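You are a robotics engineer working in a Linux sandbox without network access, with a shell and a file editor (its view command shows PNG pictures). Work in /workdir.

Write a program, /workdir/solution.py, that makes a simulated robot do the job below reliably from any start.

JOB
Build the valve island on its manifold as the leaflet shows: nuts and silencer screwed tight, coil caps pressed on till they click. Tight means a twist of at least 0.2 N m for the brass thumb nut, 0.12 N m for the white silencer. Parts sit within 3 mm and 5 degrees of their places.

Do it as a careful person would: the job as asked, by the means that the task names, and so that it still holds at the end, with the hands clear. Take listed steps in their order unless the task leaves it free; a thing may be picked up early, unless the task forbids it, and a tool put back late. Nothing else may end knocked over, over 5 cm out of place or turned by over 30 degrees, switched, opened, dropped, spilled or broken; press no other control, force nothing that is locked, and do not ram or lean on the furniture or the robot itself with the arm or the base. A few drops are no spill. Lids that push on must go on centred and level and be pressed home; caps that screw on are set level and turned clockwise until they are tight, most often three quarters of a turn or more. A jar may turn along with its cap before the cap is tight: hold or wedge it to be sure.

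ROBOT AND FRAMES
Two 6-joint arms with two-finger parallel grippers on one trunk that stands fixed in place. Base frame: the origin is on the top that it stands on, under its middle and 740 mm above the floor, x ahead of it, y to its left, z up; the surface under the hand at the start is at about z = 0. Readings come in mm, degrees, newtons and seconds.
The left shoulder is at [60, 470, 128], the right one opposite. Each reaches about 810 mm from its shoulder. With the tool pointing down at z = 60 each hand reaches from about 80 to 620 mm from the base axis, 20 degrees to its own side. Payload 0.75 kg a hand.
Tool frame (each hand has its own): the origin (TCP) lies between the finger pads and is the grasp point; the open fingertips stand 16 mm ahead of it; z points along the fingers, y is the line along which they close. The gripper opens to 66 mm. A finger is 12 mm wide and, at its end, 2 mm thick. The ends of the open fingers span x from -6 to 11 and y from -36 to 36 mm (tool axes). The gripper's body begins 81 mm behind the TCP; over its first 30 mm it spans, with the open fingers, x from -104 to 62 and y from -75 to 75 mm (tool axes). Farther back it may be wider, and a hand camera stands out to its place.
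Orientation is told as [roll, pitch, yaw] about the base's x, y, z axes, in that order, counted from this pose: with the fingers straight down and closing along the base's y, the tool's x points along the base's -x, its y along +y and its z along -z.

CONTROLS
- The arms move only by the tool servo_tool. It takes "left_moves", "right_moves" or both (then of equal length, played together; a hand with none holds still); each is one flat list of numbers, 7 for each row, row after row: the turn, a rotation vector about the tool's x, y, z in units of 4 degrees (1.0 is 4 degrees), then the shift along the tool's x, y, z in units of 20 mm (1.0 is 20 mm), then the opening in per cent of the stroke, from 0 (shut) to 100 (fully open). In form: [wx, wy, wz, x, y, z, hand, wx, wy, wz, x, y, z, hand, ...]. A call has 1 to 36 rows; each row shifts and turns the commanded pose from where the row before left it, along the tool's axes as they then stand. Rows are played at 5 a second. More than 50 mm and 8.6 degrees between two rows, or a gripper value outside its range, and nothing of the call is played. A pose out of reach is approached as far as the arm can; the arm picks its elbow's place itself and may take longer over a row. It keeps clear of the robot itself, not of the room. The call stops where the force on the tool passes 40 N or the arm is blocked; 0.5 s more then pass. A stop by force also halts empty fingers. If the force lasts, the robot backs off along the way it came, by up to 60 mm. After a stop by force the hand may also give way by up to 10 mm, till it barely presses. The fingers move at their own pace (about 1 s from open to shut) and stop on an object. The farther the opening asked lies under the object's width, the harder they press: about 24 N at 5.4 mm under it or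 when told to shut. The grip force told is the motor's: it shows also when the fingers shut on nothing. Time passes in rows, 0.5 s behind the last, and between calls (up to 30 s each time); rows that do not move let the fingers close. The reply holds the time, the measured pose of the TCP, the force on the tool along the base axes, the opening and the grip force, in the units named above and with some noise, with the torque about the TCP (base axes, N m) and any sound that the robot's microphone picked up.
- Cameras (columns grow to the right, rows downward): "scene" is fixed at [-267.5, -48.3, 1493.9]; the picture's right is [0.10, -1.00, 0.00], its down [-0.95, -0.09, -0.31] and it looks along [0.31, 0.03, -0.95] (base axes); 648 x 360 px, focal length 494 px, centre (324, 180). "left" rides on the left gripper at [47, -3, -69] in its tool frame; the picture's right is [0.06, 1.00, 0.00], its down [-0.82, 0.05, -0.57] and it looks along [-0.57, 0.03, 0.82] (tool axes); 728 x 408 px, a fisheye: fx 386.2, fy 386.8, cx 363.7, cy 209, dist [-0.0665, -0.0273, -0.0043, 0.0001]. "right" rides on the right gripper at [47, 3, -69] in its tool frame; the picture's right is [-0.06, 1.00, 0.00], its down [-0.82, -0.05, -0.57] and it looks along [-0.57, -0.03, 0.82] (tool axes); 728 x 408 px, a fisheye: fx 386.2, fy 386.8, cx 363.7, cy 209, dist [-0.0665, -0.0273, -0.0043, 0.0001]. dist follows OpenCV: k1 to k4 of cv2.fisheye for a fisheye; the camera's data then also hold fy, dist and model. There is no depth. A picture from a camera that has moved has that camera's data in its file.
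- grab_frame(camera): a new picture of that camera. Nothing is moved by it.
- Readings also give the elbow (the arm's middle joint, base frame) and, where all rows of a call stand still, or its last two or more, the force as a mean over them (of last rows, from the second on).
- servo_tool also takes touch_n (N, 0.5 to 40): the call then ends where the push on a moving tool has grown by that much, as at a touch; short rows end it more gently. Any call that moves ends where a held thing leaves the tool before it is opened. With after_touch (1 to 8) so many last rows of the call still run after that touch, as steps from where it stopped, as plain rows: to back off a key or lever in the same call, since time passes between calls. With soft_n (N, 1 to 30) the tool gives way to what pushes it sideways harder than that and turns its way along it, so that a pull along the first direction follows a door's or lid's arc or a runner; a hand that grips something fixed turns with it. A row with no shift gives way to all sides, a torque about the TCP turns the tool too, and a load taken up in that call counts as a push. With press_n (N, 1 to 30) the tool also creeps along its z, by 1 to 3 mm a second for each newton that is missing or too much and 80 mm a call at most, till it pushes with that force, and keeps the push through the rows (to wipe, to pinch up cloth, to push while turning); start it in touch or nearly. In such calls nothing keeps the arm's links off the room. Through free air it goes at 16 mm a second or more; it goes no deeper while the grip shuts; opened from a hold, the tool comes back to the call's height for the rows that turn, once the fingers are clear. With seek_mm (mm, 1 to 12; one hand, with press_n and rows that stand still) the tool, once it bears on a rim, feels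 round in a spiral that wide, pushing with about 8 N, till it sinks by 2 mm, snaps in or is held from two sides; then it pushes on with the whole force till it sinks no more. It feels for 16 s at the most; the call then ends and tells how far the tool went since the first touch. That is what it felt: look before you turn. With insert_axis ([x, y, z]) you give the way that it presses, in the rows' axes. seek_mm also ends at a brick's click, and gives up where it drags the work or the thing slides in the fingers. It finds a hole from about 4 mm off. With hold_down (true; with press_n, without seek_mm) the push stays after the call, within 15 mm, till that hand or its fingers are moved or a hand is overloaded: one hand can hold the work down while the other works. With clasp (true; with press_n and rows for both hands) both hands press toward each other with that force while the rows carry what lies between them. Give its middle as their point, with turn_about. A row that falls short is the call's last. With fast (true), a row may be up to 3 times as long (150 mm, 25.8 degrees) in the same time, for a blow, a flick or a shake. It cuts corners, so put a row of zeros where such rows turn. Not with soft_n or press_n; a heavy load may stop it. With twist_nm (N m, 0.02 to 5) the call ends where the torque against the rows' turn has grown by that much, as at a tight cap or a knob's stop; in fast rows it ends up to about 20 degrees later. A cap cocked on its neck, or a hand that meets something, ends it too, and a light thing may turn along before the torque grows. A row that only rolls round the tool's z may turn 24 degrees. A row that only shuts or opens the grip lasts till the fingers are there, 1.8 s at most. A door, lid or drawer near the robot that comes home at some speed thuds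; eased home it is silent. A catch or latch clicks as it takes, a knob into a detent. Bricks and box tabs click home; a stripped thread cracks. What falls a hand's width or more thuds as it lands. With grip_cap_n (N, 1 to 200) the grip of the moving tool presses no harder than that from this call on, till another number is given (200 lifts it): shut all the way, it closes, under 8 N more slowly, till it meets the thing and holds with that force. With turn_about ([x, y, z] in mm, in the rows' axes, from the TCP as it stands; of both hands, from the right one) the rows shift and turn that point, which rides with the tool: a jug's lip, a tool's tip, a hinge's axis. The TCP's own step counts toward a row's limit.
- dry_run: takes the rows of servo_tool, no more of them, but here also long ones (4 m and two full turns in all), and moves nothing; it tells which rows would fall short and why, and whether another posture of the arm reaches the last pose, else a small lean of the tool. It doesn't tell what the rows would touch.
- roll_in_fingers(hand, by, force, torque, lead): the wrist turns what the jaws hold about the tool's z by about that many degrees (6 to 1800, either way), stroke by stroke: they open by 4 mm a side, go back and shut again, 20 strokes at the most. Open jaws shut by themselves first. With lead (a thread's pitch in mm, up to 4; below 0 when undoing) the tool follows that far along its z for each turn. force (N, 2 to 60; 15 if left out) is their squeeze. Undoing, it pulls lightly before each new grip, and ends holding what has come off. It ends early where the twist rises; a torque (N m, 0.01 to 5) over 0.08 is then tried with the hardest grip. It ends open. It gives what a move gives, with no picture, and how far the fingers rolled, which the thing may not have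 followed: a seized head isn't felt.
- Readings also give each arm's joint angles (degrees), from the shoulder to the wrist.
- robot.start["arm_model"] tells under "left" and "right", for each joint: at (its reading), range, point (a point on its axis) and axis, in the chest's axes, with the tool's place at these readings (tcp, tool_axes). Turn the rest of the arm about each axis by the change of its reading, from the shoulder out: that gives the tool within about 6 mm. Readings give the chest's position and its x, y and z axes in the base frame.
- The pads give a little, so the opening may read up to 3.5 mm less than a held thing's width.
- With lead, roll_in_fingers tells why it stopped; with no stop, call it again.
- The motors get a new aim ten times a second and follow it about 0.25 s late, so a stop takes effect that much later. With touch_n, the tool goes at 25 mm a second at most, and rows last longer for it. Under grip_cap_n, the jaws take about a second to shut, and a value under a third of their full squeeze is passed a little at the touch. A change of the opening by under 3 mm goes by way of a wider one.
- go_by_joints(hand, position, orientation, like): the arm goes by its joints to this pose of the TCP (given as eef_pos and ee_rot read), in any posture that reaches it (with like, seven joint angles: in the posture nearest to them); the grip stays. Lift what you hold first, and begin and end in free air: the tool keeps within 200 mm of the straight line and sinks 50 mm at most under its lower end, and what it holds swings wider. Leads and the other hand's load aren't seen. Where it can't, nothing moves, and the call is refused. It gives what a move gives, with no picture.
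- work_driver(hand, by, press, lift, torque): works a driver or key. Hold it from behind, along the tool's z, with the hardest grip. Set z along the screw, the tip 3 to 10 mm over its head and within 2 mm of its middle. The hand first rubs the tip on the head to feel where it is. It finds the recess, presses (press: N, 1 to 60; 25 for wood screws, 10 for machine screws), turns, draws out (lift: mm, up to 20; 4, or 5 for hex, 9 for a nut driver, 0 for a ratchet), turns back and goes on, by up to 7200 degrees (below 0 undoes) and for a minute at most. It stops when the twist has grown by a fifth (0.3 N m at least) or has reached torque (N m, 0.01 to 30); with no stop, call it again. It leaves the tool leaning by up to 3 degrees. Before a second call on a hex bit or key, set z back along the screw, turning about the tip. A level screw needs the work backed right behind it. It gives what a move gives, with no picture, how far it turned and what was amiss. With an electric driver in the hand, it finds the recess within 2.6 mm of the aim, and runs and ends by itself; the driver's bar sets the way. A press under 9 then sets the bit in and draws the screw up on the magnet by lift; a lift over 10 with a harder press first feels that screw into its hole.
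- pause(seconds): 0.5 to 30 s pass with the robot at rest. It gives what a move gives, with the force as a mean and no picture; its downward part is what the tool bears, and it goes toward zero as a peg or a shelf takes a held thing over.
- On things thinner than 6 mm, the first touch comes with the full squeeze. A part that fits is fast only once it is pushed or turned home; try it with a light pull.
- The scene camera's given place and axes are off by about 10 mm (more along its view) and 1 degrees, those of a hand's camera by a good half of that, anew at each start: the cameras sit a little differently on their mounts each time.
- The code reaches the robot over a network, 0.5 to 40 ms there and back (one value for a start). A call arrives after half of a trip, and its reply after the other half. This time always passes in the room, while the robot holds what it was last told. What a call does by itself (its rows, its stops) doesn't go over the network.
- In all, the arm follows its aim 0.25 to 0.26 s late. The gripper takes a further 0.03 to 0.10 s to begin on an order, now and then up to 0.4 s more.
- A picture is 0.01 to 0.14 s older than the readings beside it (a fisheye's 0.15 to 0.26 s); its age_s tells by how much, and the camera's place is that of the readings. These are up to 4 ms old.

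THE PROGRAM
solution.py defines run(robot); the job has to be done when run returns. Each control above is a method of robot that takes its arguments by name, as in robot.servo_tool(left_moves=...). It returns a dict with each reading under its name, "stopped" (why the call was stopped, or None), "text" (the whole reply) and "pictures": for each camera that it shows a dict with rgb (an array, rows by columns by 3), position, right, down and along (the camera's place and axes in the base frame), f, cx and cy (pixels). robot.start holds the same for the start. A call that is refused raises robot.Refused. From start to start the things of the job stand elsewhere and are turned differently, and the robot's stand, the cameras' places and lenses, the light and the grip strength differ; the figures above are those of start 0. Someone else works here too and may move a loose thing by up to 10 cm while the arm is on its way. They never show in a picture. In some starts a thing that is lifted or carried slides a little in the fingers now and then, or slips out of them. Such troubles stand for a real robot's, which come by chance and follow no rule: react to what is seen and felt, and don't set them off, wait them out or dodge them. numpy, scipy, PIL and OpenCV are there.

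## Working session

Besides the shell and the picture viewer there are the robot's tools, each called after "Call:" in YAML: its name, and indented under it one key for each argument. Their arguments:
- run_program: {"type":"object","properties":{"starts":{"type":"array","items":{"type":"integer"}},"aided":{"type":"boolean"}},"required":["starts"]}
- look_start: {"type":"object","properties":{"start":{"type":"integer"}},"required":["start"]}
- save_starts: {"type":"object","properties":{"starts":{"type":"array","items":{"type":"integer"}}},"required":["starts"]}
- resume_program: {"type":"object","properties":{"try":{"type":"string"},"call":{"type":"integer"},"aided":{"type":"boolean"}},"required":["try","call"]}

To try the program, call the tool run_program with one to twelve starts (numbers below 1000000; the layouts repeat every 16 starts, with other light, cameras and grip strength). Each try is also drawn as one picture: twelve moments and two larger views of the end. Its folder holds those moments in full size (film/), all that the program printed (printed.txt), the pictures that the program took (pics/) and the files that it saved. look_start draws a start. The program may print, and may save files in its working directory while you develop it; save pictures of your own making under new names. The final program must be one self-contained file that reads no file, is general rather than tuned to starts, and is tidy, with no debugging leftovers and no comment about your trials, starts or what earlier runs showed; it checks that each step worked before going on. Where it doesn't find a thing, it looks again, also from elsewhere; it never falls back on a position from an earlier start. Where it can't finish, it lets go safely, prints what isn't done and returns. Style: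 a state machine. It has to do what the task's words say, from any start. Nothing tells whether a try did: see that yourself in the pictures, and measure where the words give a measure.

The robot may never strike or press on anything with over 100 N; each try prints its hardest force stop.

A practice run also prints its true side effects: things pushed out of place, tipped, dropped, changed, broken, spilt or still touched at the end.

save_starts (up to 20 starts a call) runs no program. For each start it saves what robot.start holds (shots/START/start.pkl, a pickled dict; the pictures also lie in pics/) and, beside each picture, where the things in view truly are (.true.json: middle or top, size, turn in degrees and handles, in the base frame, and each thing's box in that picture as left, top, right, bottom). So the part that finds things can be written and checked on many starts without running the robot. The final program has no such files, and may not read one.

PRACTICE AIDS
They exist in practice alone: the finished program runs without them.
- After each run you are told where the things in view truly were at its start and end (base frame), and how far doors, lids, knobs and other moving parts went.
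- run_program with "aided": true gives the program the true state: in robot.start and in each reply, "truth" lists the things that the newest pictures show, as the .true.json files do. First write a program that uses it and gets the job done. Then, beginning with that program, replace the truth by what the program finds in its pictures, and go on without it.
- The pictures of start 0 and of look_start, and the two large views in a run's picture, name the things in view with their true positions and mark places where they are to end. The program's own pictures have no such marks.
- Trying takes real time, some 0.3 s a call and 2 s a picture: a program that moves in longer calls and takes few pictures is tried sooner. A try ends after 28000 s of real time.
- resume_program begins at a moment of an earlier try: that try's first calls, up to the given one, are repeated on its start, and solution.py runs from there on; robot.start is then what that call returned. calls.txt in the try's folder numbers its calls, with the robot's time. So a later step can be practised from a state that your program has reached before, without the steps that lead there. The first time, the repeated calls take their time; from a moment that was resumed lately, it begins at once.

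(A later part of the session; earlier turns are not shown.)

View /workdir/v/b.png

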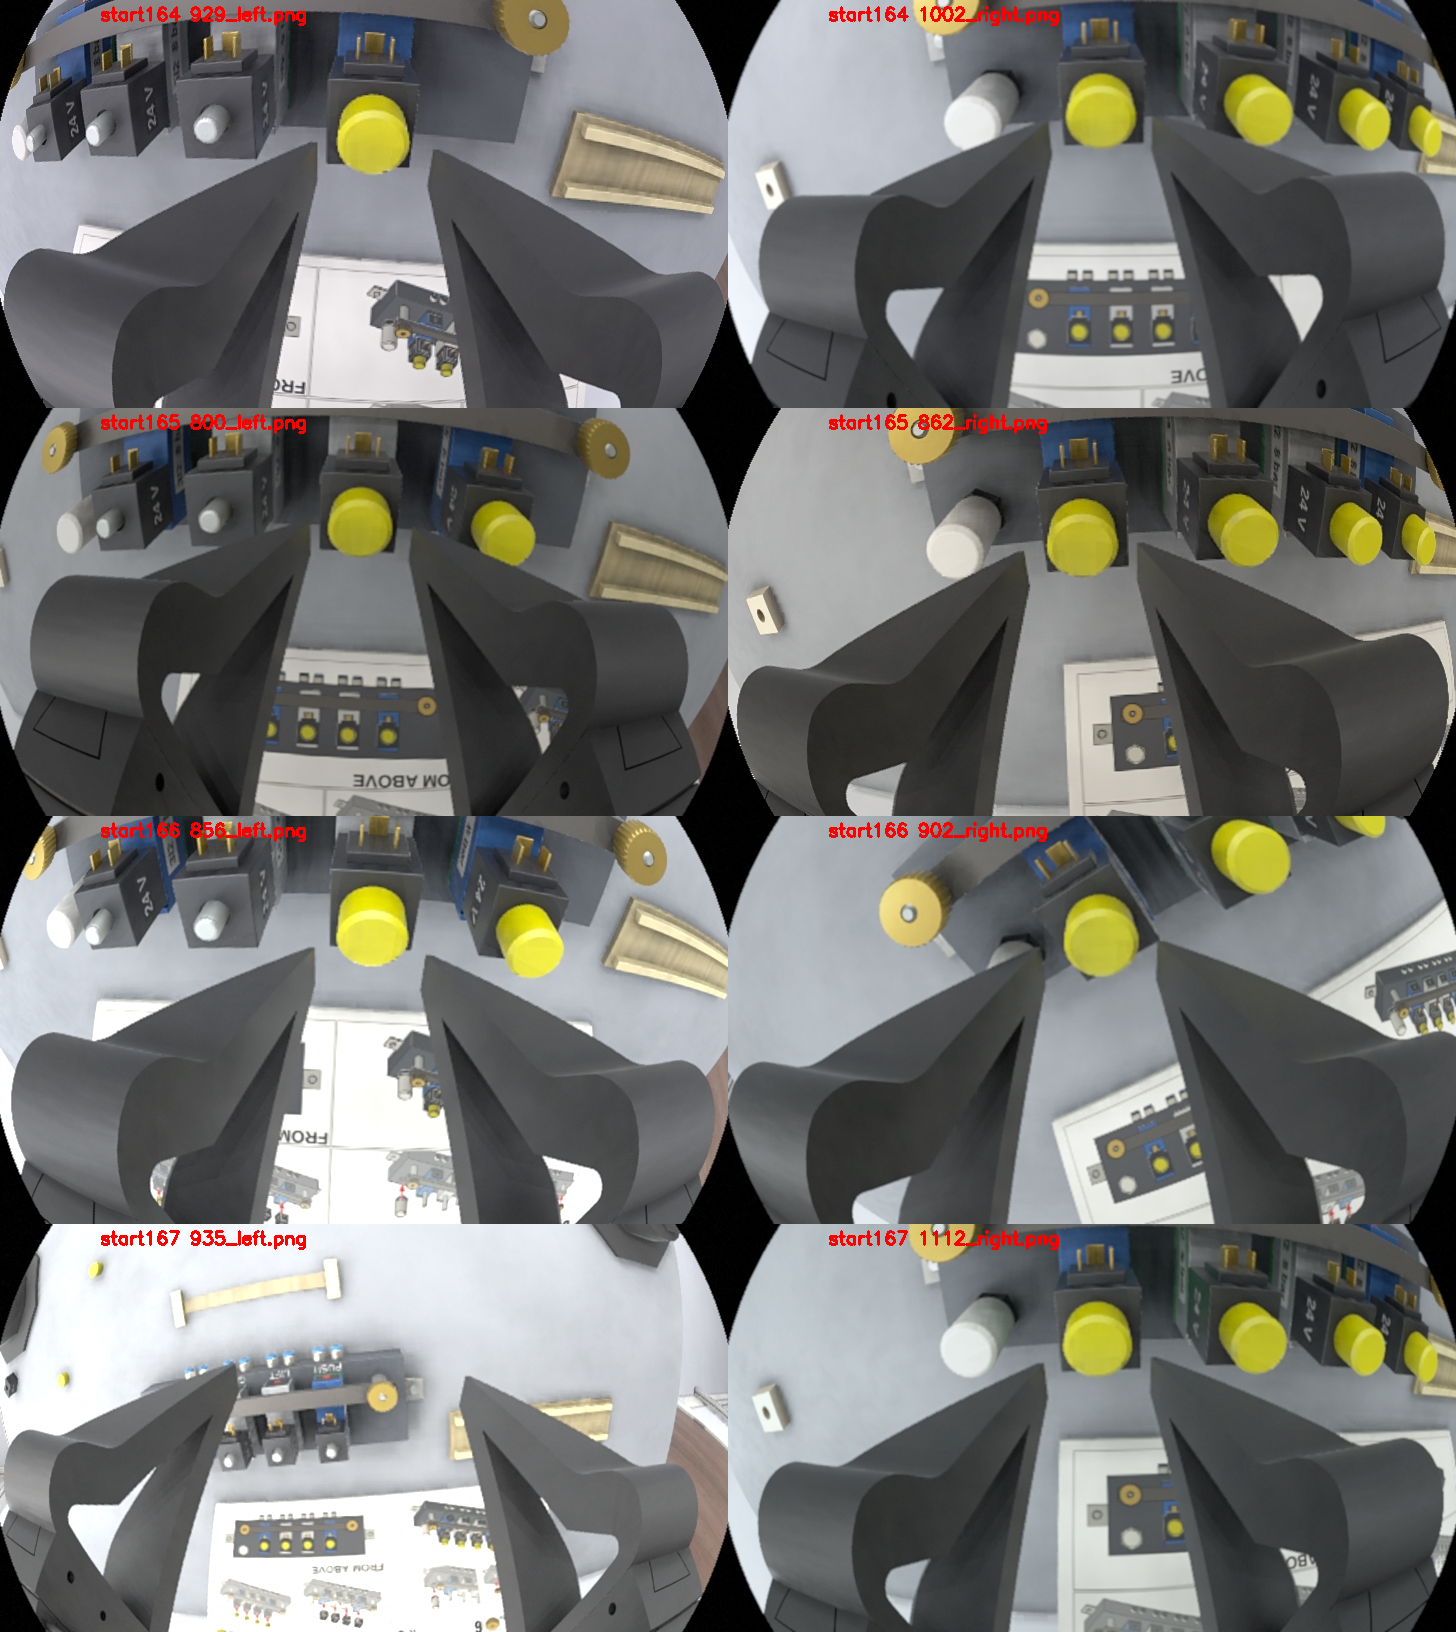

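View /workdir/v/a.png

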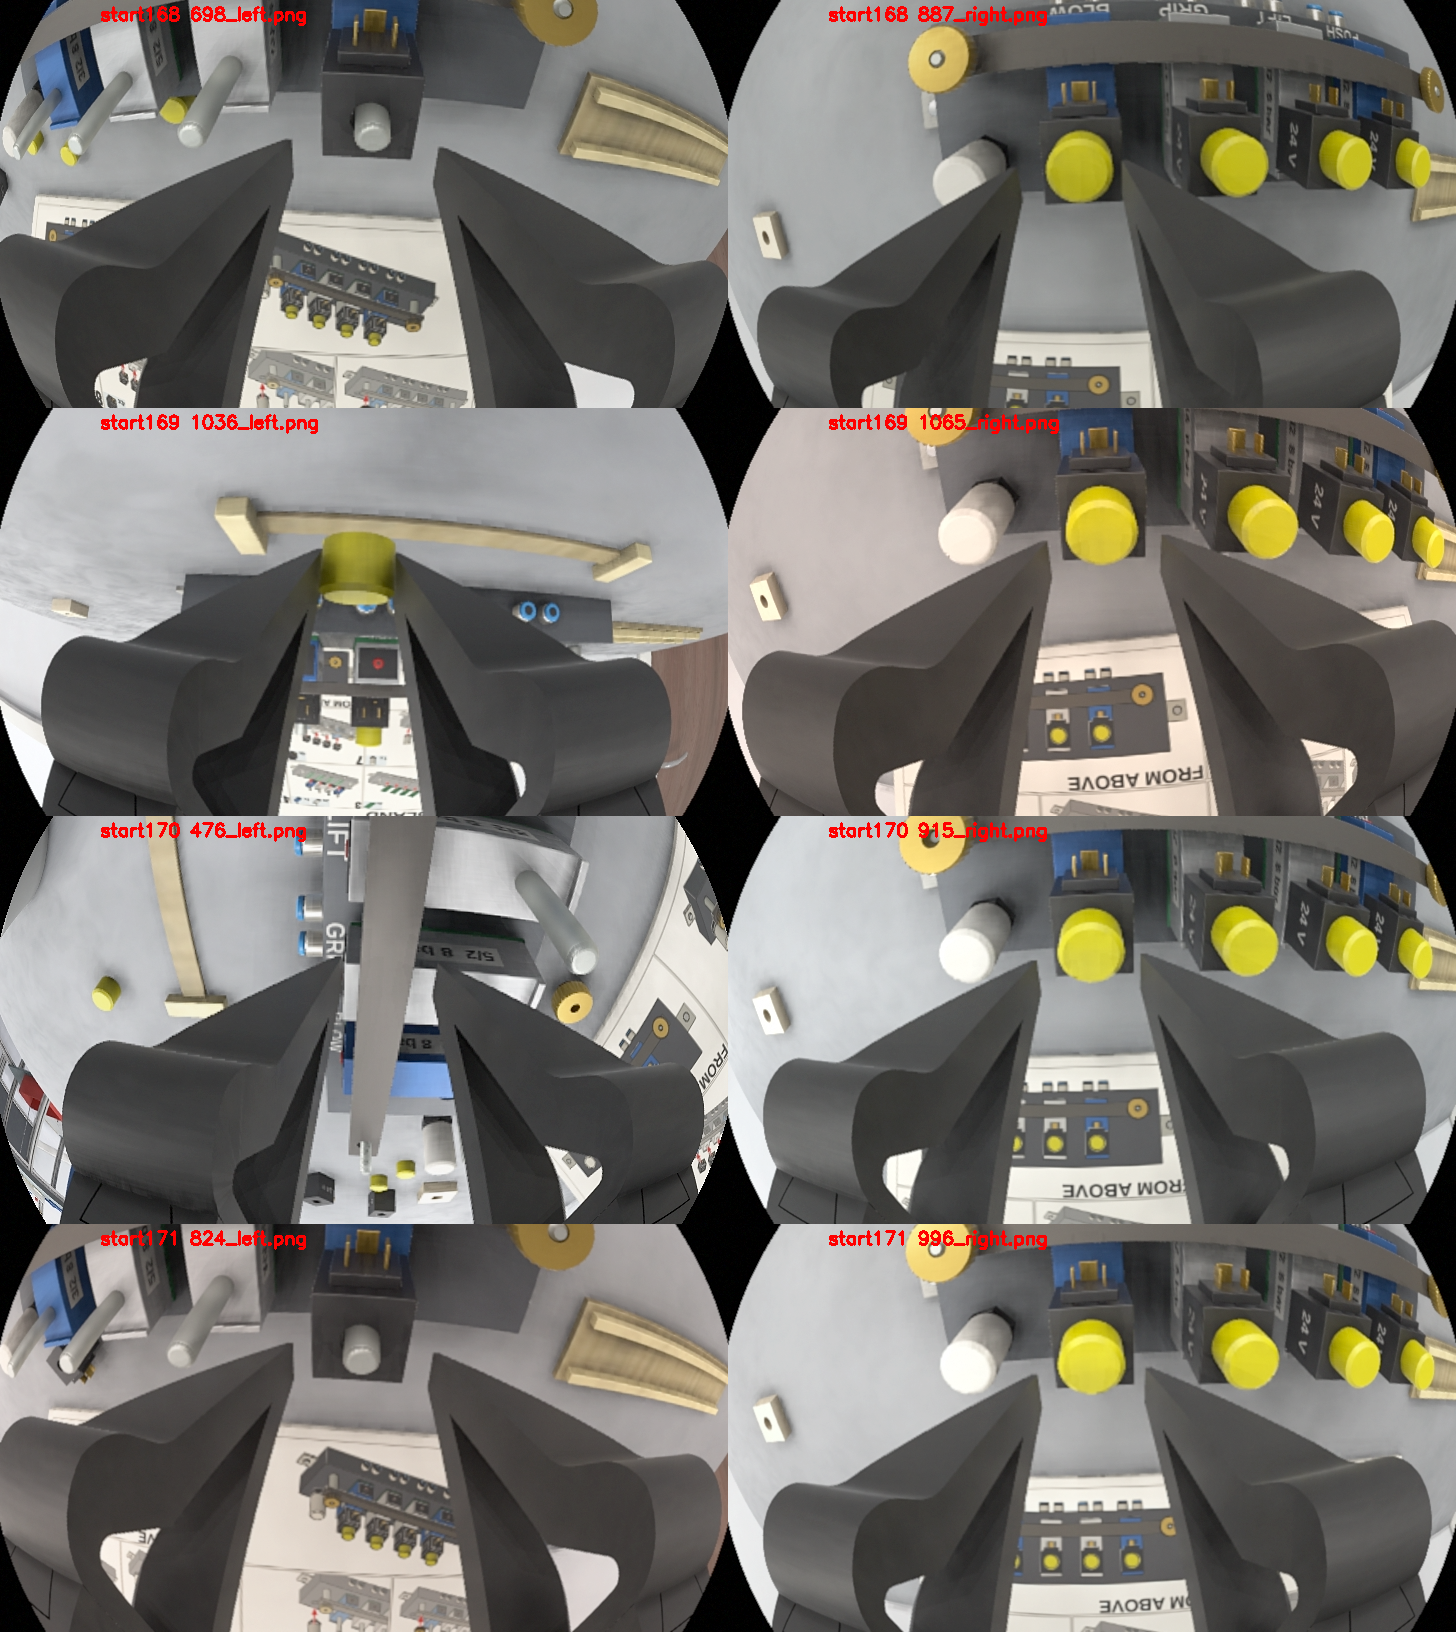

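Call:
run_program:
  starts: [172,173,174,175,188,189,190,191,180,183,185,178]
  aided: false

```text
start 172: the program ran to its end; ended at 1483 s after 854 calls; force stops 0; side effects: none; picture: runs/031_start172/film.png
truly, at the start (base frame, mm): green seal plate middle [430.0, 439.0, 16.0], turned -90.0 degrees; blue valve middle [266.0, 210.0, 32.0], turned 164.0 degrees; black coil middle [286.0, -281.0, 15.0], turned -72.0 degrees; green seal plate middle [430.0, 383.0, 16.0], turned -90.0 degrees; silver valve middle [201.0, 400.0, 32.0], turned -85.0 degrees; black coil middle [463.0, -216.0, 15.0], turned 114.0 degrees; green seal plate middle [430.0, 327.0, 16.0], turned -90.0 degrees; silver valve middle [462.0, 172.0, 32.0], turned 162.0 degrees; black coil middle [327.0, -356.0, 15.0], turned 67.0 degrees; green seal plate middle [432.0, 274.0, 16.0], turned -89.0 degrees; blue valve middle [571.0, 341.0, 32.0], turned 115.0 degrees; black coil middle [288.0, -181.0, 15.0], turned -115.0 degrees; clamp bar middle [201.0, 60.0, 4.0], turned -82.0 degrees; yellow coil cap middle [390.0, -358.0, 7.0], turned -15.0 degrees; yellow coil cap middle [451.0, 38.0, 7.0], turned -16.0 degrees; yellow coil cap middle [484.0, -270.0, 7.0], turned 129.0 degrees
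truly, at the end (base frame, mm): green seal plate middle [371.0, -28.0, 34.0], turned -90.0 degrees; blue valve middle [370.0, 117.0, 67.0], turned -90.0 degrees; black coil middle [382.0, -26.0, 74.0], turned -90.0 degrees; silver valve middle [370.0, 21.0, 67.0], turned -90.0 degrees; black coil middle [381.0, 69.0, 74.0], turned -90.0 degrees; green seal plate middle [370.0, 70.0, 34.0], turned -90.0 degrees; silver valve middle [370.0, 69.0, 67.0], turned -90.0 degrees; black coil middle [382.0, 22.0, 74.0], turned -89.0 degrees; green seal plate middle [370.0, 118.0, 34.0], turned -90.0 degrees; blue valve middle [370.0, -27.0, 67.0], turned -90.0 degrees; black coil middle [381.0, 118.0, 74.0], turned -89.0 degrees; clamp bar middle [349.0, 45.0, 63.0], turned -90.0 degrees; yellow coil cap middle [387.0, 21.0, 97.0], turned 16.0 degrees; yellow coil cap middle [387.0, 117.0, 97.0], turned -77.0 degrees; yellow coil cap middle [387.0, 69.0, 97.0], turned 129.0 degrees; yellow coil cap middle [387.0, -27.0, 97.0], turned 167.0 degrees
The valve island is built.

start 173: the program ran to its end; ended at 1657 s after 925 calls; force stops 0; side effects: none; picture: runs/031_start173/film.png
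truly, at the start (base frame, mm): green seal plate middle [380.0, 339.0, 16.0], turned -90.0 degrees; blue valve middle [237.0, 167.0, 32.0], turned -71.0 degrees; black coil middle [485.0, -412.0, 15.0], turned 3.0 degrees; green seal plate middle [380.0, 283.0, 16.0], turned -90.0 degrees; silver valve middle [101.0, 270.0, 32.0], turned -31.0 degrees; black coil middle [203.0, -373.0, 15.0], turned 112.0 degrees; green seal plate middle [379.0, 233.0, 16.0], turned -91.0 degrees; silver valve middle [527.0, 289.0, 32.0], turned -96.0 degrees; black coil middle [400.0, -142.0, 15.0], turned -59.0 degrees; green seal plate middle [381.0, 185.0, 16.0], turned -87.0 degrees; blue valve middle [237.0, 249.0, 32.0], turned -61.0 degrees; black coil middle [121.0, -271.0, 15.0], turned 81.0 degrees; clamp bar middle [195.0, -55.0, 12.0], turned -90.0 degrees; yellow coil cap middle [296.0, -265.0, 7.0], turned -10.0 degrees; yellow coil cap middle [384.0, -365.0, 7.0], turned 148.0 degrees; yellow coil cap middle [186.0, -261.0, 7.0], turned -43.0 degrees
truly, at the end (base frame, mm): green seal plate middle [321.0, -127.0, 34.0], turned 90.0 degrees; blue valve middle [320.0, 17.0, 67.0], turned -90.0 degrees; black coil middle [332.0, -126.0, 74.0], turned -90.0 degrees; green seal plate middle [321.0, -79.0, 34.0], turned 90.0 degrees; silver valve middle [320.0, -31.0, 67.0], turned -90.0 degrees; black coil middle [332.0, -78.0, 74.0], turned -91.0 degrees; green seal plate middle [321.0, -32.0, 34.0], turned -90.0 degrees; silver valve middle [320.0, -79.0, 67.0], turned -90.0 degrees; black coil middle [331.0, -31.0, 74.0], turned -90.0 degrees; green seal plate middle [321.0, 18.0, 34.0], turned -90.0 degrees; blue valve middle [320.0, -127.0, 67.0], turned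 -90.0 degrees; black coil middle [332.0, 17.0, 74.0], turned -90.0 degrees; clamp bar middle [298.0, -56.0, 63.0], turned -90.0 degrees; yellow coil cap middle [337.0, 17.0, 97.0], turned -100.0 degrees; yellow coil cap middle [337.0, -79.0, 97.0], turned 148.0 degrees; yellow coil cap middle [337.0, -31.0, 97.0], turned -43.0 degrees
Trouble: no clamp bar can be taken
The valve island is built.

start 174: the program ran to its end; ended at 1674 s after 935 calls; force stops 0; side effects: none; picture: runs/031_start174/film.png
truly, at the start (base frame, mm): green seal plate middle [380.0, 339.0, 16.0], turned -90.0 degrees; blue valve middle [104.0, 317.0, 32.0], turned -158.0 degrees; black coil middle [114.0, 78.0, 15.0], turned 135.0 degrees; green seal plate middle [379.0, 280.0, 16.0], turned -91.0 degrees; silver valve middle [563.0, 333.0, 32.0], turned -7.0 degrees; black coil middle [412.0, -549.0, 15.0], turned -143.0 degrees; green seal plate middle [380.0, 227.0, 16.0], turned -90.0 degrees; silver valve middle [242.0, 276.0, 32.0], turned 144.0 degrees; black coil middle [511.0, -369.0, 15.0], turned -142.0 degrees; green seal plate middle [379.0, 170.0, 16.0], turned -90.0 degrees; blue valve middle [183.0, 172.0, 32.0], turned 37.0 degrees; black coil middle [322.0, -322.0, 15.0], turned 171.0 degrees; clamp bar middle [234.0, -50.0, 4.0], turned -85.0 degrees; yellow coil cap middle [44.0, -203.0, 7.0], turned 108.0 degrees; yellow coil cap middle [240.0, -351.0, 7.0], turned -120.0 degrees; yellow coil cap middle [390.0, -365.0, 7.0], turned 3.0 degrees
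truly, at the end (base frame, mm): green seal plate middle [320.0, -128.0, 34.0], turned -90.0 degrees; blue valve middle [320.0, -127.0, 67.0], turned -90.0 degrees; black coil middle [331.0, 16.0, 74.0], turned -89.0 degrees; silver valve middle [320.0, -79.0, 67.0], turned -90.0 degrees; black coil middle [332.0, -79.0, 74.0], turned -90.0 degrees; silver valve middle [320.0, -30.0, 67.0], turned -90.0 degrees; black coil middle [331.0, -127.0, 74.0], turned -89.0 degrees; blue valve middle [320.0, 17.0, 67.0], turned -90.0 degrees; black coil middle [331.0, -31.0, 74.0], turned -90.0 degrees; clamp bar middle [297.0, -55.0, 63.0], turned -90.0 degrees; yellow coil cap middle [337.0, -127.0, 97.0], turned 108.0 degrees; yellow coil cap middle [337.0, -30.0, 97.0], turned -119.0 degrees; yellow coil cap middle [337.0, -79.0, 97.0], turned 4.0 degrees; yellow coil cap middle [337.0, 17.0, 97.0], turned 51.0 degrees; brass thumb nut middle [298.0, -175.0, 74.0], turned -45.0 degrees; brass thumb nut middle [298.0, 65.0, 74.0], turned 108.0 degrees
The valve island is built.

start 175: the program ran to its end; ended at 1478 s after 845 calls; force stops 0; side effects: none; picture: runs/031_start175/film.png
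truly, at the start (base frame, mm): green seal plate middle [430.0, 339.0, 16.0], turned -90.0 degrees; blue valve middle [342.0, 457.0, 32.0], turned 116.0 degrees; black coil middle [356.0, -262.0, 15.0], turned -146.0 degrees; green seal plate middle [430.0, 283.0, 16.0], turned -90.0 degrees; silver valve middle [291.0, 177.0, 32.0], turned 14.0 degrees; black coil middle [87.0, -194.0, 15.0], turned -109.0 degrees; green seal plate middle [430.0, 229.0, 16.0], turned -92.0 degrees; silver valve middle [592.0, 196.0, 32.0], turned -144.0 degrees; black coil middle [217.0, -482.0, 15.0], turned -137.0 degrees; green seal plate middle [430.0, 171.0, 16.0], turned -90.0 degrees; blue valve middle [292.0, 263.0, 32.0], turned -83.0 degrees; black coil middle [538.0, -409.0, 15.0], turned -113.0 degrees; clamp bar middle [224.0, -56.0, 9.0], turned -81.0 degrees; yellow coil cap middle [304.0, -309.0, 7.0], turned 56.0 degrees; yellow coil cap middle [377.0, -529.0, 7.0], turned -61.0 degrees; yellow coil cap middle [383.0, -354.0, 7.0], turned -138.0 degrees
truly, at the end (base frame, mm): green seal plate middle [371.0, -127.0, 34.0], turned 90.0 degrees; blue valve middle [370.0, -127.0, 67.0], turned -91.0 degrees; black coil middle [382.0, 17.0, 74.0], turned -90.0 degrees; green seal plate middle [370.0, -79.0, 34.0], turned 90.0 degrees; silver valve middle [371.0, -31.0, 67.0], turned -90.0 degrees; black coil middle [382.0, -31.0, 74.0], turned -90.0 degrees; green seal plate middle [370.0, -31.0, 34.0], turned -90.0 degrees; silver valve middle [371.0, -79.0, 67.0], turned -90.0 degrees; black coil middle [381.0, -128.0, 74.0], turned -90.0 degrees; blue valve middle [370.0, 17.0, 67.0], turned -90.0 degrees; black coil middle [382.0, -79.0, 74.0], turned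 -90.0 degrees; clamp bar middle [347.0, -56.0, 63.0], turned -90.0 degrees; yellow coil cap middle [387.0, 17.0, 97.0], turned 86.0 degrees; yellow coil cap middle [388.0, -79.0, 97.0], turned -61.0 degrees; yellow coil cap middle [388.0, -31.0, 97.0], turned -168.0 degrees; yellow coil cap middle [388.0, -127.0, 98.0], turned 61.0 degrees
The valve island is built.

start 188: the program ran to its end; ended at 1859 s after 1062 calls; force stops 0; side effects: none; picture: runs/031_start188/film.png
truly, at the start (base frame, mm): green seal plate middle [430.0, 439.0, 16.0], turned -90.0 degrees; blue valve middle [266.0, 210.0, 32.0], turned 164.0 degrees; black coil middle [286.0, -281.0, 15.0], turned -72.0 degrees; green seal plate middle [430.0, 383.0, 16.0], turned -90.0 degrees; silver valve middle [201.0, 400.0, 32.0], turned -85.0 degrees; black coil middle [463.0, -216.0, 15.0], turned 114.0 degrees; green seal plate middle [430.0, 327.0, 16.0], turned -90.0 degrees; silver valve middle [462.0, 172.0, 32.0], turned 162.0 degrees; black coil middle [327.0, -356.0, 15.0], turned 67.0 degrees; green seal plate middle [432.0, 274.0, 16.0], turned -89.0 degrees; blue valve middle [571.0, 341.0, 32.0], turned 115.0 degrees; black coil middle [288.0, -181.0, 15.0], turned -115.0 degrees; clamp bar middle [201.0, 60.0, 4.0], turned -82.0 degrees; yellow coil cap middle [390.0, -358.0, 7.0], turned -15.0 degrees; yellow coil cap middle [451.0, 38.0, 7.0], turned -16.0 degrees; yellow coil cap middle [484.0, -270.0, 7.0], turned 129.0 degrees
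truly, at the end (base frame, mm): green seal plate middle [371.0, -27.0, 34.0], turned -90.0 degrees; blue valve middle [370.0, 117.0, 67.0], turned -90.0 degrees; black coil middle [382.0, -27.0, 74.0], turned -90.0 degrees; green seal plate middle [371.0, 21.0, 34.0], turned -90.0 degrees; silver valve middle [370.0, 21.0, 67.0], turned -90.0 degrees; black coil middle [381.0, 69.0, 74.0], turned -90.0 degrees; silver valve middle [370.0, 69.0, 67.0], turned -90.0 degrees; black coil middle [382.0, 21.0, 74.0], turned -90.0 degrees; blue valve middle [370.0, -27.0, 67.0], turned -90.0 degrees; black coil middle [382.0, 117.0, 74.0], turned -90.0 degrees; clamp bar middle [347.0, 46.0, 63.0], turned -90.0 degrees; yellow coil cap middle [387.0, 21.0, 97.0], turned 16.0 degrees; yellow coil cap middle [387.0, 117.0, 97.0], turned -77.0 degrees; yellow coil cap middle [387.0, 69.0, 97.0], turned 117.0 degrees; yellow coil cap middle [387.0, -27.0, 97.0], turned 165.0 degrees; brass thumb nut middle [348.0, -75.0, 74.0], turned 73.0 degrees
Trouble: the blue valve has left the fingers
The blue valve does not sit on its seat.
The blue valve does not sit on its seat.
Trouble: stopped in row 6 (left hand): the held thing left the tool; the commanded pose is now the measured one
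Trouble: the fingers missed the clamp bar
The valve island is built.

start 189: the program ran to its end; ended at 1660 s after 951 calls; force stops 0; side effects: none; picture: runs/031_start189/film.png
truly, at the start (base frame, mm): green seal plate middle [380.0, 339.0, 16.0], turned -90.0 degrees; blue valve middle [237.0, 167.0, 32.0], turned -71.0 degrees; black coil middle [486.0, -412.0, 15.0], turned 3.0 degrees; green seal plate middle [380.0, 283.0, 16.0], turned -90.0 degrees; silver valve middle [101.0, 270.0, 32.0], turned -31.0 degrees; black coil middle [203.0, -373.0, 15.0], turned 112.0 degrees; green seal plate middle [379.0, 233.0, 16.0], turned -91.0 degrees; silver valve middle [527.0, 289.0, 32.0], turned -96.0 degrees; black coil middle [400.0, -141.0, 15.0], turned -59.0 degrees; green seal plate middle [381.0, 185.0, 16.0], turned -87.0 degrees; blue valve middle [237.0, 249.0, 32.0], turned -61.0 degrees; black coil middle [121.0, -271.0, 15.0], turned 81.0 degrees; clamp bar middle [195.0, -55.0, 12.0], turned -90.0 degrees; yellow coil cap middle [296.0, -265.0, 7.0], turned -9.0 degrees; yellow coil cap middle [384.0, -365.0, 7.0], turned 148.0 degrees; yellow coil cap middle [187.0, -261.0, 7.0], turned -43.0 degrees
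truly, at the end (base frame, mm): green seal plate middle [320.0, -127.0, 34.0], turned 90.0 degrees; blue valve middle [319.0, 17.0, 67.0], turned -90.0 degrees; black coil middle [332.0, -127.0, 74.0], turned -90.0 degrees; green seal plate middle [321.0, -78.0, 34.0], turned 90.0 degrees; silver valve middle [320.0, -30.0, 67.0], turned -90.0 degrees; black coil middle [332.0, -79.0, 74.0], turned -90.0 degrees; silver valve middle [320.0, -78.0, 67.0], turned -90.0 degrees; black coil middle [332.0, -31.0, 74.0], turned -90.0 degrees; green seal plate middle [319.0, 17.0, 34.0], turned -90.0 degrees; blue valve middle [320.0, -127.0, 67.0], turned -90.0 degrees; black coil middle [331.0, 18.0, 74.0], turned -90.0 degrees; clamp bar middle [298.0, -54.0, 63.0], turned -90.0 degrees; yellow coil cap middle [336.0, 17.0, 97.0], turned -100.0 degrees; yellow coil cap middle [337.0, -78.0, 97.0], turned 148.0 degrees; yellow coil cap middle [337.0, -30.0, 97.0], turned -43.0 degrees; yellow coil cap middle [337.0, -127.0, 97.0], turned -43.0 degrees
Trouble: stopped in row 3 (right hand): the held thing left the tool; the commanded pose is now the measured one
Trouble: stopped in row 13 (right hand): the held thing left the tool; the commanded pose is now the measured one
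The brass nut does not sit on its seat.
The valve island is built.

start 190: the program ran to its end; ended at 1952 s after 1093 calls; force stops 0; side effects: none; picture: runs/031_start190/film.png
truly, at the start (base frame, mm): green seal plate middle [380.0, 339.0, 16.0], turned -90.0 degrees; blue valve middle [104.0, 317.0, 32.0], turned -158.0 degrees; black coil middle [114.0, 78.0, 15.0], turned 135.0 degrees; green seal plate middle [379.0, 280.0, 16.0], turned -91.0 degrees; silver valve middle [563.0, 333.0, 32.0], turned -7.0 degrees; black coil middle [412.0, -549.0, 15.0], turned -143.0 degrees; green seal plate middle [380.0, 227.0, 16.0], turned -90.0 degrees; silver valve middle [242.0, 276.0, 32.0], turned 144.0 degrees; black coil middle [511.0, -369.0, 15.0], turned -142.0 degrees; green seal plate middle [379.0, 170.0, 16.0], turned -90.0 degrees; blue valve middle [183.0, 172.0, 32.0], turned 37.0 degrees; black coil middle [322.0, -322.0, 15.0], turned 171.0 degrees; clamp bar middle [234.0, -50.0, 4.0], turned -85.0 degrees; yellow coil cap middle [44.0, -203.0, 7.0], turned 108.0 degrees; yellow coil cap middle [239.0, -352.0, 7.0], turned -120.0 degrees; yellow coil cap middle [390.0, -365.0, 7.0], turned 3.0 degrees
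truly, at the end (base frame, mm): green seal plate middle [320.0, -127.0, 34.0], turned -90.0 degrees; blue valve middle [320.0, -127.0, 67.0], turned -90.0 degrees; black coil middle [332.0, 17.0, 74.0], turned -91.0 degrees; silver valve middle [320.0, -79.0, 67.0], turned -90.0 degrees; black coil middle [332.0, -126.0, 74.0], turned -91.0 degrees; silver valve middle [320.0, -31.0, 67.0], turned -90.0 degrees; black coil middle [331.0, -79.0, 74.0], turned -90.0 degrees; blue valve middle [320.0, 17.0, 67.0], turned -90.0 degrees; black coil middle [332.0, -32.0, 74.0], turned -90.0 degrees; clamp bar middle [299.0, -55.0, 63.0], turned -90.0 degrees; yellow coil cap middle [337.0, -127.0, 97.0], turned 108.0 degrees; yellow coil cap middle [337.0, -31.0, 97.0], turned -120.0 degrees; yellow coil cap middle [337.0, -79.0, 97.0], turned 4.0 degrees; yellow coil cap middle [337.0, 17.0, 97.0], turned 52.0 degrees; brass thumb nut middle [298.0, 65.0, 74.0], turned -174.0 degrees; brass thumb nut middle [298.0, -175.0, 74.0], turned 11.0 degrees
The valve island is built.

start 191: the program ran to its end; ended at 1504 s after 862 calls; force stops 0; side effects: none; picture: runs/031_start191/film.png
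truly, at the start (base frame, mm): green seal plate middle [430.0, 339.0, 16.0], turned -90.0 degrees; blue valve middle [342.0, 457.0, 32.0], turned 116.0 degrees; black coil middle [356.0, -262.0, 15.0], turned -146.0 degrees; green seal plate middle [430.0, 283.0, 16.0], turned -90.0 degrees; silver valve middle [291.0, 177.0, 32.0], turned 14.0 degrees; black coil middle [87.0, -194.0, 15.0], turned -109.0 degrees; green seal plate middle [430.0, 229.0, 16.0], turned -92.0 degrees; silver valve middle [592.0, 196.0, 32.0], turned -144.0 degrees; black coil middle [217.0, -482.0, 15.0], turned -137.0 degrees; green seal plate middle [430.0, 171.0, 16.0], turned -90.0 degrees; blue valve middle [292.0, 263.0, 32.0], turned -83.0 degrees; black coil middle [538.0, -409.0, 15.0], turned -113.0 degrees; clamp bar middle [224.0, -56.0, 9.0], turned -81.0 degrees; yellow coil cap middle [304.0, -309.0, 7.0], turned 56.0 degrees; yellow coil cap middle [377.0, -529.0, 7.0], turned -61.0 degrees; yellow coil cap middle [383.0, -354.0, 7.0], turned -138.0 degrees
truly, at the end (base frame, mm): green seal plate middle [370.0, -127.0, 34.0], turned 90.0 degrees; blue valve middle [370.0, -127.0, 67.0], turned -90.0 degrees; black coil middle [382.0, 16.0, 74.0], turned -90.0 degrees; green seal plate middle [371.0, -78.0, 34.0], turned 90.0 degrees; silver valve middle [370.0, -31.0, 67.0], turned -90.0 degrees; black coil middle [381.0, -31.0, 74.0], turned -90.0 degrees; green seal plate middle [371.0, -31.0, 34.0], turned -90.0 degrees; silver valve middle [370.0, -79.0, 67.0], turned -90.0 degrees; black coil middle [382.0, -126.0, 74.0], turned -90.0 degrees; blue valve middle [370.0, 17.0, 67.0], turned -90.0 degrees; black coil middle [382.0, -79.0, 74.0], turned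 -90.0 degrees; clamp bar middle [347.0, -55.0, 63.0], turned -90.0 degrees; yellow coil cap middle [387.0, 17.0, 97.0], turned 86.0 degrees; yellow coil cap middle [387.0, -79.0, 97.0], turned -61.0 degrees; yellow coil cap middle [387.0, -31.0, 97.0], turned -168.0 degrees; yellow coil cap middle [387.0, -127.0, 97.0], turned 62.0 degrees
The valve island is built.

start 180: the program ran to its end; ended at 1537 s after 888 calls; force stops 0; side effects: none; picture: runs/031_start180/film.png
truly, at the start (base frame, mm): green seal plate middle [429.0, 385.0, 16.0], turned -92.0 degrees; blue valve middle [265.0, 428.0, 32.0], turned -127.0 degrees; black coil middle [469.0, -150.0, 15.0], turned -165.0 degrees; green seal plate middle [431.0, 321.0, 16.0], turned -92.0 degrees; silver valve middle [514.0, 379.0, 32.0], turned -154.0 degrees; black coil middle [193.0, -127.0, 15.0], turned -112.0 degrees; green seal plate middle [430.0, 277.0, 16.0], turned -90.0 degrees; silver valve middle [166.0, 157.0, 32.0], turned 24.0 degrees; black coil middle [145.0, -320.0, 15.0], turned -35.0 degrees; green seal plate middle [430.0, 221.0, 16.0], turned -90.0 degrees; blue valve middle [451.0, 46.0, 32.0], turned -96.0 degrees; black coil middle [369.0, -254.0, 15.0], turned -14.0 degrees; clamp bar middle [280.0, -28.0, 8.0], turned -96.0 degrees; yellow coil cap middle [329.0, -340.0, 7.0], turned 5.0 degrees; yellow coil cap middle [396.0, -454.0, 7.0], turned -92.0 degrees; yellow coil cap middle [426.0, -211.0, 7.0], turned 49.0 degrees
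truly, at the end (base frame, mm): green seal plate middle [371.0, -76.0, 34.0], turned -90.0 degrees; blue valve middle [370.0, 67.0, 67.0], turned -90.0 degrees; black coil middle [382.0, 19.0, 74.0], turned -90.0 degrees; green seal plate middle [371.0, -29.0, 34.0], turned -90.0 degrees; silver valve middle [371.0, -29.0, 67.0], turned -90.0 degrees; black coil middle [382.0, 66.0, 74.0], turned -90.0 degrees; green seal plate middle [370.0, 19.0, 34.0], turned -90.0 degrees; silver valve middle [370.0, 19.0, 67.0], turned -90.0 degrees; black coil middle [382.0, -76.0, 74.0], turned -90.0 degrees; blue valve middle [371.0, -77.0, 67.0], turned -90.0 degrees; black coil middle [383.0, -29.0, 74.0], turned -90.0 degrees; clamp bar middle [347.0, -4.0, 63.0], turned -90.0 degrees; yellow coil cap middle [387.0, 19.0, 97.0], turned 35.0 degrees; yellow coil cap middle [388.0, -29.0, 97.0], turned -122.0 degrees; yellow coil cap middle [387.0, 67.0, 97.0], turned 49.0 degrees; yellow coil cap middle [388.0, -77.0, 97.0], turned -116.0 degrees
The valve island is built.

start 183: the program ran to its end; ended at 1423 s after 815 calls; force stops 0; side effects: none; picture: runs/031_start183/film.png
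truly, at the start (base frame, mm): green seal plate middle [380.0, 389.0, 16.0], turned -90.0 degrees; blue valve middle [100.0, 56.0, 32.0], turned -140.0 degrees; black coil middle [206.0, -499.0, 15.0], turned 46.0 degrees; green seal plate middle [380.0, 341.0, 16.0], turned -89.0 degrees; silver valve middle [259.0, 227.0, 32.0], turned -144.0 degrees; black coil middle [518.0, -186.0, 15.0], turned -123.0 degrees; green seal plate middle [377.0, 275.0, 16.0], turned -89.0 degrees; silver valve middle [75.0, 170.0, 32.0], turned -117.0 degrees; black coil middle [243.0, -252.0, 15.0], turned -12.0 degrees; green seal plate middle [380.0, 221.0, 16.0], turned -90.0 degrees; blue valve middle [282.0, 442.0, 32.0], turned 31.0 degrees; black coil middle [266.0, -373.0, 15.0], turned -64.0 degrees; clamp bar middle [197.0, -6.0, 12.0], turned -88.0 degrees; yellow coil cap middle [388.0, -273.0, 7.0], turned 82.0 degrees; yellow coil cap middle [108.0, -210.0, 7.0], turned 53.0 degrees; yellow coil cap middle [236.0, -314.0, 7.0], turned -124.0 degrees
truly, at the end (base frame, mm): green seal plate middle [320.0, -77.0, 34.0], turned 90.0 degrees; blue valve middle [320.0, -77.0, 67.0], turned -90.0 degrees; black coil middle [331.0, -77.0, 74.0], turned -90.0 degrees; green seal plate middle [320.0, -29.0, 34.0], turned -90.0 degrees; silver valve middle [320.0, 19.0, 67.0], turned -90.0 degrees; black coil middle [331.0, 67.0, 74.0], turned -90.0 degrees; green seal plate middle [321.0, 18.0, 34.0], turned -90.0 degrees; silver valve middle [320.0, -29.0, 67.0], turned -90.0 degrees; black coil middle [331.0, 19.0, 74.0], turned -90.0 degrees; green seal plate middle [320.0, 67.0, 34.0], turned -91.0 degrees; blue valve middle [320.0, 67.0, 67.0], turned -90.0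 degrees; black coil middle [331.0, -28.0, 74.0], turned -90.0 degrees; clamp bar middle [297.0, -5.0, 63.0], turned -90.0 degrees; yellow coil cap middle [337.0, 67.0, 97.0], turned 141.0 degrees; yellow coil cap middle [337.0, 19.0, 97.0], turned 54.0 degrees; yellow coil cap middle [337.0, -29.0, 97.0], turned -124.0 degrees
The valve island is built.

start 185: the program ran to its end; ended at 1616 s after 911 calls; force stops 0; side effects: none; picture: runs/031_start185/film.png
truly, at the start (base frame, mm): green seal plate middle [430.0, 439.0, 16.0], turned -90.0 degrees; blue valve middle [278.0, 309.0, 32.0], turned 174.0 degrees; black coil middle [195.0, -291.0, 15.0], turned -173.0 degrees; green seal plate middle [431.0, 375.0, 16.0], turned -91.0 degrees; silver valve middle [311.0, 477.0, 32.0], turned -133.0 degrees; black coil middle [184.0, -93.0, 15.0], turned 147.0 degrees; green seal plate middle [430.0, 327.0, 16.0], turned -90.0 degrees; silver valve middle [178.0, 162.0, 32.0], turned 115.0 degrees; black coil middle [354.0, -167.0, 15.0], turned -176.0 degrees; green seal plate middle [430.0, 271.0, 16.0], turned -90.0 degrees; blue valve middle [145.0, 258.0, 32.0], turned -5.0 degrees; black coil middle [547.0, -259.0, 15.0], turned 13.0 degrees; clamp bar middle [299.0, -34.0, 4.0], turned -83.0 degrees; yellow coil cap middle [489.0, -408.0, 7.0], turned -12.0 degrees; yellow coil cap middle [315.0, 156.0, 7.0], turned -127.0 degrees; yellow coil cap middle [392.0, -243.0, 7.0], turned -61.0 degrees
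truly, at the end (base frame, mm): green seal plate middle [371.0, -28.0, 34.0], turned -90.0 degrees; blue valve middle [370.0, 117.0, 67.0], turned -90.0 degrees; black coil middle [382.0, -26.0, 74.0], turned -90.0 degrees; green seal plate middle [371.0, 21.0, 34.0], turned -90.0 degrees; silver valve middle [370.0, 21.0, 67.0], turned -90.0 degrees; black coil middle [382.0, 117.0, 74.0], turned -90.0 degrees; silver valve middle [370.0, 69.0, 67.0], turned -90.0 degrees; black coil middle [382.0, 69.0, 74.0], turned -90.0 degrees; green seal plate middle [370.0, 117.0, 34.0], turned -90.0 degrees; blue valve middle [370.0, -27.0, 67.0], turned -90.0 degrees; black coil middle [383.0, 22.0, 74.0], turned -90.0 degrees; clamp bar middle [349.0, 45.0, 63.0], turned 90.0 degrees; yellow coil cap middle [387.0, 21.0, 97.0], turned 18.0 degrees; yellow coil cap middle [387.0, 69.0, 97.0], turned -68.0 degrees; yellow coil cap middle [387.0, -27.0, 97.0], turned -155.0 degrees; yellow coil cap middle [387.0, 117.0, 97.0], turned -60.0 degrees
The valve island is built.

start 178: the program ran to its end; ended at 1571 s after 886 calls; force stops 0; side effects: none; picture: runs/031_start178/film.png
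truly, at the start (base frame, mm): green seal plate middle [428.0, 386.0, 16.0], turned -89.0 degrees; blue valve middle [453.0, 495.0, 32.0], turned -131.0 degrees; black coil middle [303.0, -382.0, 15.0], turned -57.0 degrees; green seal plate middle [431.0, 329.0, 16.0], turned -90.0 degrees; silver valve middle [191.0, 391.0, 32.0], turned -59.0 degrees; black coil middle [413.0, -287.0, 15.0], turned 29.0 degrees; green seal plate middle [430.0, 271.0, 16.0], turned -86.0 degrees; silver valve middle [163.0, 182.0, 32.0], turned 83.0 degrees; black coil middle [110.0, -77.0, 15.0], turned -3.0 degrees; green seal plate middle [430.0, 221.0, 16.0], turned -90.0 degrees; blue valve middle [244.0, 291.0, 32.0], turned -47.0 degrees; black coil middle [557.0, -397.0, 15.0], turned 2.0 degrees; clamp bar middle [232.0, 14.0, 12.0], turned -88.0 degrees; yellow coil cap middle [231.0, -301.0, 7.0], turned -57.0 degrees; yellow coil cap middle [283.0, -141.0, 7.0], turned -69.0 degrees; yellow coil cap middle [388.0, -346.0, 7.0], turned 55.0 degrees
truly, at the end (base frame, mm): green seal plate middle [370.0, -77.0, 34.0], turned -90.0 degrees; blue valve middle [370.0, -77.0, 67.0], turned -90.0 degrees; black coil middle [381.0, -29.0, 74.0], turned -90.0 degrees; green seal plate middle [370.0, -29.0, 34.0], turned -90.0 degrees; silver valve middle [370.0, -29.0, 67.0], turned -90.0 degrees; black coil middle [382.0, 19.0, 74.0], turned -91.0 degrees; silver valve middle [370.0, 19.0, 67.0], turned -90.0 degrees; black coil middle [382.0, 68.0, 74.0], turned -90.0 degrees; blue valve middle [370.0, 67.0, 67.0], turned -90.0 degrees; black coil middle [381.0, -77.0, 74.0], turned -90.0 degrees; clamp bar middle [348.0, -6.0, 63.0], turned -90.0 degrees; yellow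 coil cap middle [387.0, -29.0, 97.0], turned -57.0 degrees; yellow coil cap middle [387.0, 19.0, 97.0], turned -39.0 degrees; yellow coil cap middle [387.0, -77.0, 97.0], turned 58.0 degrees; yellow coil cap middle [387.0, 67.0, 97.0], turned 178.0 degrees; brass thumb nut middle [348.0, -125.0, 74.0], turned 58.0 degrees
The valve island is built.
```

```bash
cd /workdir; tail -95 runs/031_start175/calls.txt | awk '{printf "%s:%s:%s ",$1,$2,substr($4,1,4)}'; echo; ls runs/031_start175/pics | grep png | sort -n | tail -16 | tr '\n' ' '; echo; cat runs/031_start175/pics/$(ls runs/031_start175/pics | grep json | sort -n | tail -1); grep -h -i 'snap' runs/02[78]*/trace.txt | cut -c1-200 | head -20
```

```text
751:1322.2:serv 752:1323.9:serv 753:1325.6:serv 754:1325.6:grab 755:1326.8:dry_ 756:1327.8:serv 757:1330.8:serv 758:1330.8:grab 759:1331.5:go_b 760:1332.9:serv 761:1334.0:serv 762:1336.1:serv 763:1337.9:serv 764:1339.2:serv 765:1340.9:serv 766:1346.2:serv 767:1346.2:grab 768:1348.5:serv 769:1350.8:serv 770:1353.1:serv 771:1355.4:serv 772:1356.6:serv 773:1357.9:serv 774:1358.6:serv 775:1359.9:serv 776:1361.5:serv 777:1361.5:grab 778:1362.5:dry_ 779:1363.7:serv 780:1367.6:serv 781:1367.6:grab 782:1368.4:go_b 783:1369.7:serv 784:1370.8:serv 785:1373.0:serv 786:1375.3:serv 787:1377.6:serv 788:1379.1:serv 789:1380.4:serv 790:1382.2:serv 791:1387.1:serv 792:1387.1:grab 793:1389.5:serv 794:1391.8:serv 795:1394.1:serv 796:1395.3:serv 797:1396.6:serv 798:1397.3:serv 799:1399.5:serv 800:1401.0:serv 801:1401.0:grab 802:1402.0:dry_ 803:1403.1:serv 804:1407.8:serv 805:1407.8:grab 806:1408.6:go_b 807:1410.0:serv 808:1411.1:serv 809:1413.2:serv 810:1415.5:serv 811:1417.2:serv 812:1418.6:serv 813:1420.3:serv 814:1426.8:serv 815:1426.8:grab 816:1429.3:serv 817:1430.4:serv 818:1431.7:serv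 819:1432.5:serv 820:1433.8:serv 821:1435.3:serv 822:1435.3:grab 823:1436.0:dry_ 824:1437.4:serv 825:1443.9:serv 826:1444.0:grab 827:1444.7:go_b 828:1446.1:serv 829:1447.2:serv 830:1449.3:serv 831:1451.6:serv 832:1453.2:serv 833:1454.5:serv 834:1456.2:serv 835:1464.8:serv 836:1464.8:grab 837:1467.3:serv 838:1468.4:serv 839:1469.7:serv 840:1470.5:serv 841:1471.9:serv 842:1473.4:serv 843:1473.4:grab 844:1474.7:serv 845:1477.8:serv 
791_right.png 795_right.png 804_right.png 816_right.png 820_right.png 829_right.png 840_right.png 844_right.png 855_right.png 864_right.png 868_right.png 879_right.png 886_right.png 890_right.png 900_right.png 907_right.png 
{"position": [328.0, -130.4, 188.7], "right": [0.0441, 0.9989, -0.0192], "down": [0.6637, -0.015, 0.7479], "along": [0.7468, -0.0457, -0.6635], "f": 386.2, "cx": 363.7, "cy": 209.0, "fy": 386.8, "dist": [-0.0665, -0.0273, -0.0043, 0.0001], "model": "fisheye", "age_s": 0.228}  #838 servo r t_moves=4 [ 21.7  72.8 108.8] e[-0.   0.3  5.9] w17.5 g33.1 F[1.0, 1.9, 15.6] T0.04 t1513.8 ['heard: snap'] [2.4]
  #857 servo r t_moves=4 [ 21.   24.2 108.1] e[ 0.5 -0.1  2. ] w17.8 g32.8 F[1.4, 0.7, 2.5] T-0.03 t1550.4 ['heard: snap'] [2.4]
  #876 servo r t_moves=4 [ 20.2 -23.4 108.3] e[-0.7  0.3  1.9] w18.1 g33.0 F[-0.1, 0.3, 9.6] T0.04 t1587.0 ['heard: snap'] [2.1]
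  #898 servo r t_moves=4 [ 24.4 -71.4 106.3] e[-1.   0.7  5.1] w17.3 g33.1 F[0.3, -0.5, 13.1] T0.01 t1625.5 ['heard: snap'] [3.3]
  #762 servo l t_moves=4 [ 21.7  79.1 107.3] e[-0.5 -0.3  2. ] w17.8 g33.0 F[-0.3, -0.7, 4.3] T0.02 t1502.9 ['heard: snap'] [2.3]
  #784 servo r t_moves=4 [ 21.5  23.9 108.2] e[0.4 0.6 2. ] w17.7 g33.3 F[8.6, 9.6, 3.0] T0.01 t1545.0 ['heard: snap'] [2.9]
  #805 servo r t_moves=4 [ 22.7 -24.3 108.5] e[0.1 0.4 2. ] w18.1 g32.9 F[1.3, 1.1, 8.1] T-0.02 t1584.0 ['heard: snap'] [2.6]
  #825 servo r t_moves=4 [ 21.5 -72.  106.7] e[0.2 0.7 1.5] w17.6 g32.8 F[0.9, 0.6, 8.9] T-0.00 t1619.2 ['heard: snap'] [3.3]
  #810 servo l t_moves=4 [ 20.6  71.8 107.7] e[ 0.2 -0.2  2.8] w17.6 g27.6 F[1.3, -0.9, 10.9] T0.00 t1592.6 ['heard: snap'] [2.5]
  #855 servo l t_moves=4 [ 19.3  24.1 106.7] e[0.6 0.5 2.3] w17.5 g28.3 F[2.2, -1.0, 6.8] T-0.00 t1677.0 ['heard: snap'] [2.9]
  #880 servo r t_moves=4 [ 16.2 -23.6 107. ] e[-0.3  1.   6. ] w17.7 g28.3 F[1.0, 1.8, 12.9] T0.01 t1721.9 ['heard: snap'] [2.9]
  #903 servo r t_moves=3 [ 22.6 -72.1 106.6] e[0.2 0.1 2.3] w17.5 g28.2 F[6.2, 7.0, 6.6] T0.02 t1766.4 ['heard: snap'] [2.3]
  #714 servo l t_moves=4 [ 20.1  71.3 105.8] e[ 0.2 -0.5  2. ] w17.3 g33.3 F[-0.3, 0.2, 11.4] T-0.00 t1468.8 ['heard: snap'] [2.1]
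  #754 servo l t_moves=4 [ 20.7  23.6 105.9] e[-0.1 -0.4  2.5] w17.9 g33.5 F[1.6, -2.0, 11.1] T0.03 t1543.4 ['heard: snap'] [2.3]
  #778 servo r t_moves=4 press_n=12 seek_mm=4 [ 17.9 -23.1 108.7] e[ 0.3  0.4 -5.2] w17.3 g32.6 F[-2.3, -3.6, 0.4] T0.02 t1589.6 ['the right tool went since the first touch: [-0.2, -0.7, -7.8]', 'hear
  #818 servo r t_moves=4 [ 19.6 -71.4 107.7] e[-0.6  0.1  2.3] w17.8 g33.1 F[4.1, 5.9, -0.5] T-0.01 t1659.2 ['heard: snap'] [3.4]
  #756 servo r t_moves=4 press_n=12 seek_mm=4 [ 18.3  72.1 108.3] e[ 0.   0.7 -5.5] w17.6 g32.9 F[-1.4, -2.4, 0.3] T-0.01 t1461.2 ['the right tool went since the first touch: [-0.2, -0.3, -0.8]', 'hea
  #781 servo r t_moves=3 [ 19.6  24.2 107.2] e[-0.6  0.4  6.1] w17.6 g32.4 F[7.4, 9.3, 6.0] T0.04 t1504.9 ['heard: snap'] [1.9]
  #804 servo r t_moves=3 [ 20.9 -24.  106. ] e[0.3 0.4 5.4] w17.8 g33.2 F[0.3, 1.6, 13.0] T-0.02 t1555.3 ['heard: snap'] [2.0]
  #825 servo r t_moves=4 press_n=12 seek_mm=4 [ 26.2 -72.3 107.3] e[-0.   0.3  0.8] w17.8 g32.9 F[5.4, 4.0, 6.1] T0.01 t1594.5 ['the right tool went since the first touch: [-1.7, -1.0, -7.9]', 'heard:
```

```bash
cd /workdir; grep -h -E '^== press' runs/0*/trace.txt | wc -l; grep -c -E '^== press' runs/02[2-8]*/trace.txt | grep -v ':0'; for r in runs/02[2-8]*; do n=$(grep -c -E '^== mount .*coil cap' $r/trace.txt); s=$(grep -c 'snap' $r/trace.txt); [ $n -gt 0 ] && echo -n "$(basename $r):$n/$s "; done
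```

```text
32
runs/024_start13/trace.txt:1
runs/025_start30/trace.txt:1
runs/026_start55/trace.txt:1
022_start36:4/4 022_start41:4/4 022_start43:4/4 023_start12:4/4 023_start14:4/4 024_start13:4/4 024_start15:4/4 024_start24:6/0 024_start26:4/0 024_start39:5/0 025_start102:4/4 025_start28:2/1 025_start30:1/0 025_start42:4/4 026_start17:4/3 026_start34:4/4 026_start40:5/4 026_start55:4/4 027_start112:4/4 027_start113:4/4 027_start115:4/4 027_start117:4/4 027_start120:4/4 027_start131:4/4 028_start132:4/4 028_start138:4/4 028_start142:4/4 
```

```bash
cd /workdir; cat > ends2.py <<'E'
import sys,glob,cv2,numpy as np,os
ims=[]
for k in sys.argv[2:]:
    run=glob.glob(f'runs/{sys.argv[1]}_start{k}')[0]
    fs=sorted(glob.glob(f'{run}/pics/*_right.png'),key=lambda f:int(os.path.basename(f).split('_')[0]))
    im=cv2.imread(fs[-1])[:250]; im=(255*(im/255.)**.75).astype(np.uint8)
    cv2.putText(im,k,(10,240),0,.9,(0,0,255),2); ims.append(im)
cv2.imwrite('v/a.png',np.vstack([np.hstack(ims[i:i+2]) for i in range(0,len(ims),2)]))
E
python3 ends2.py 031 172 173 174 175 188 189 190 191 180 183 185 178
```

```text
(no output)
```

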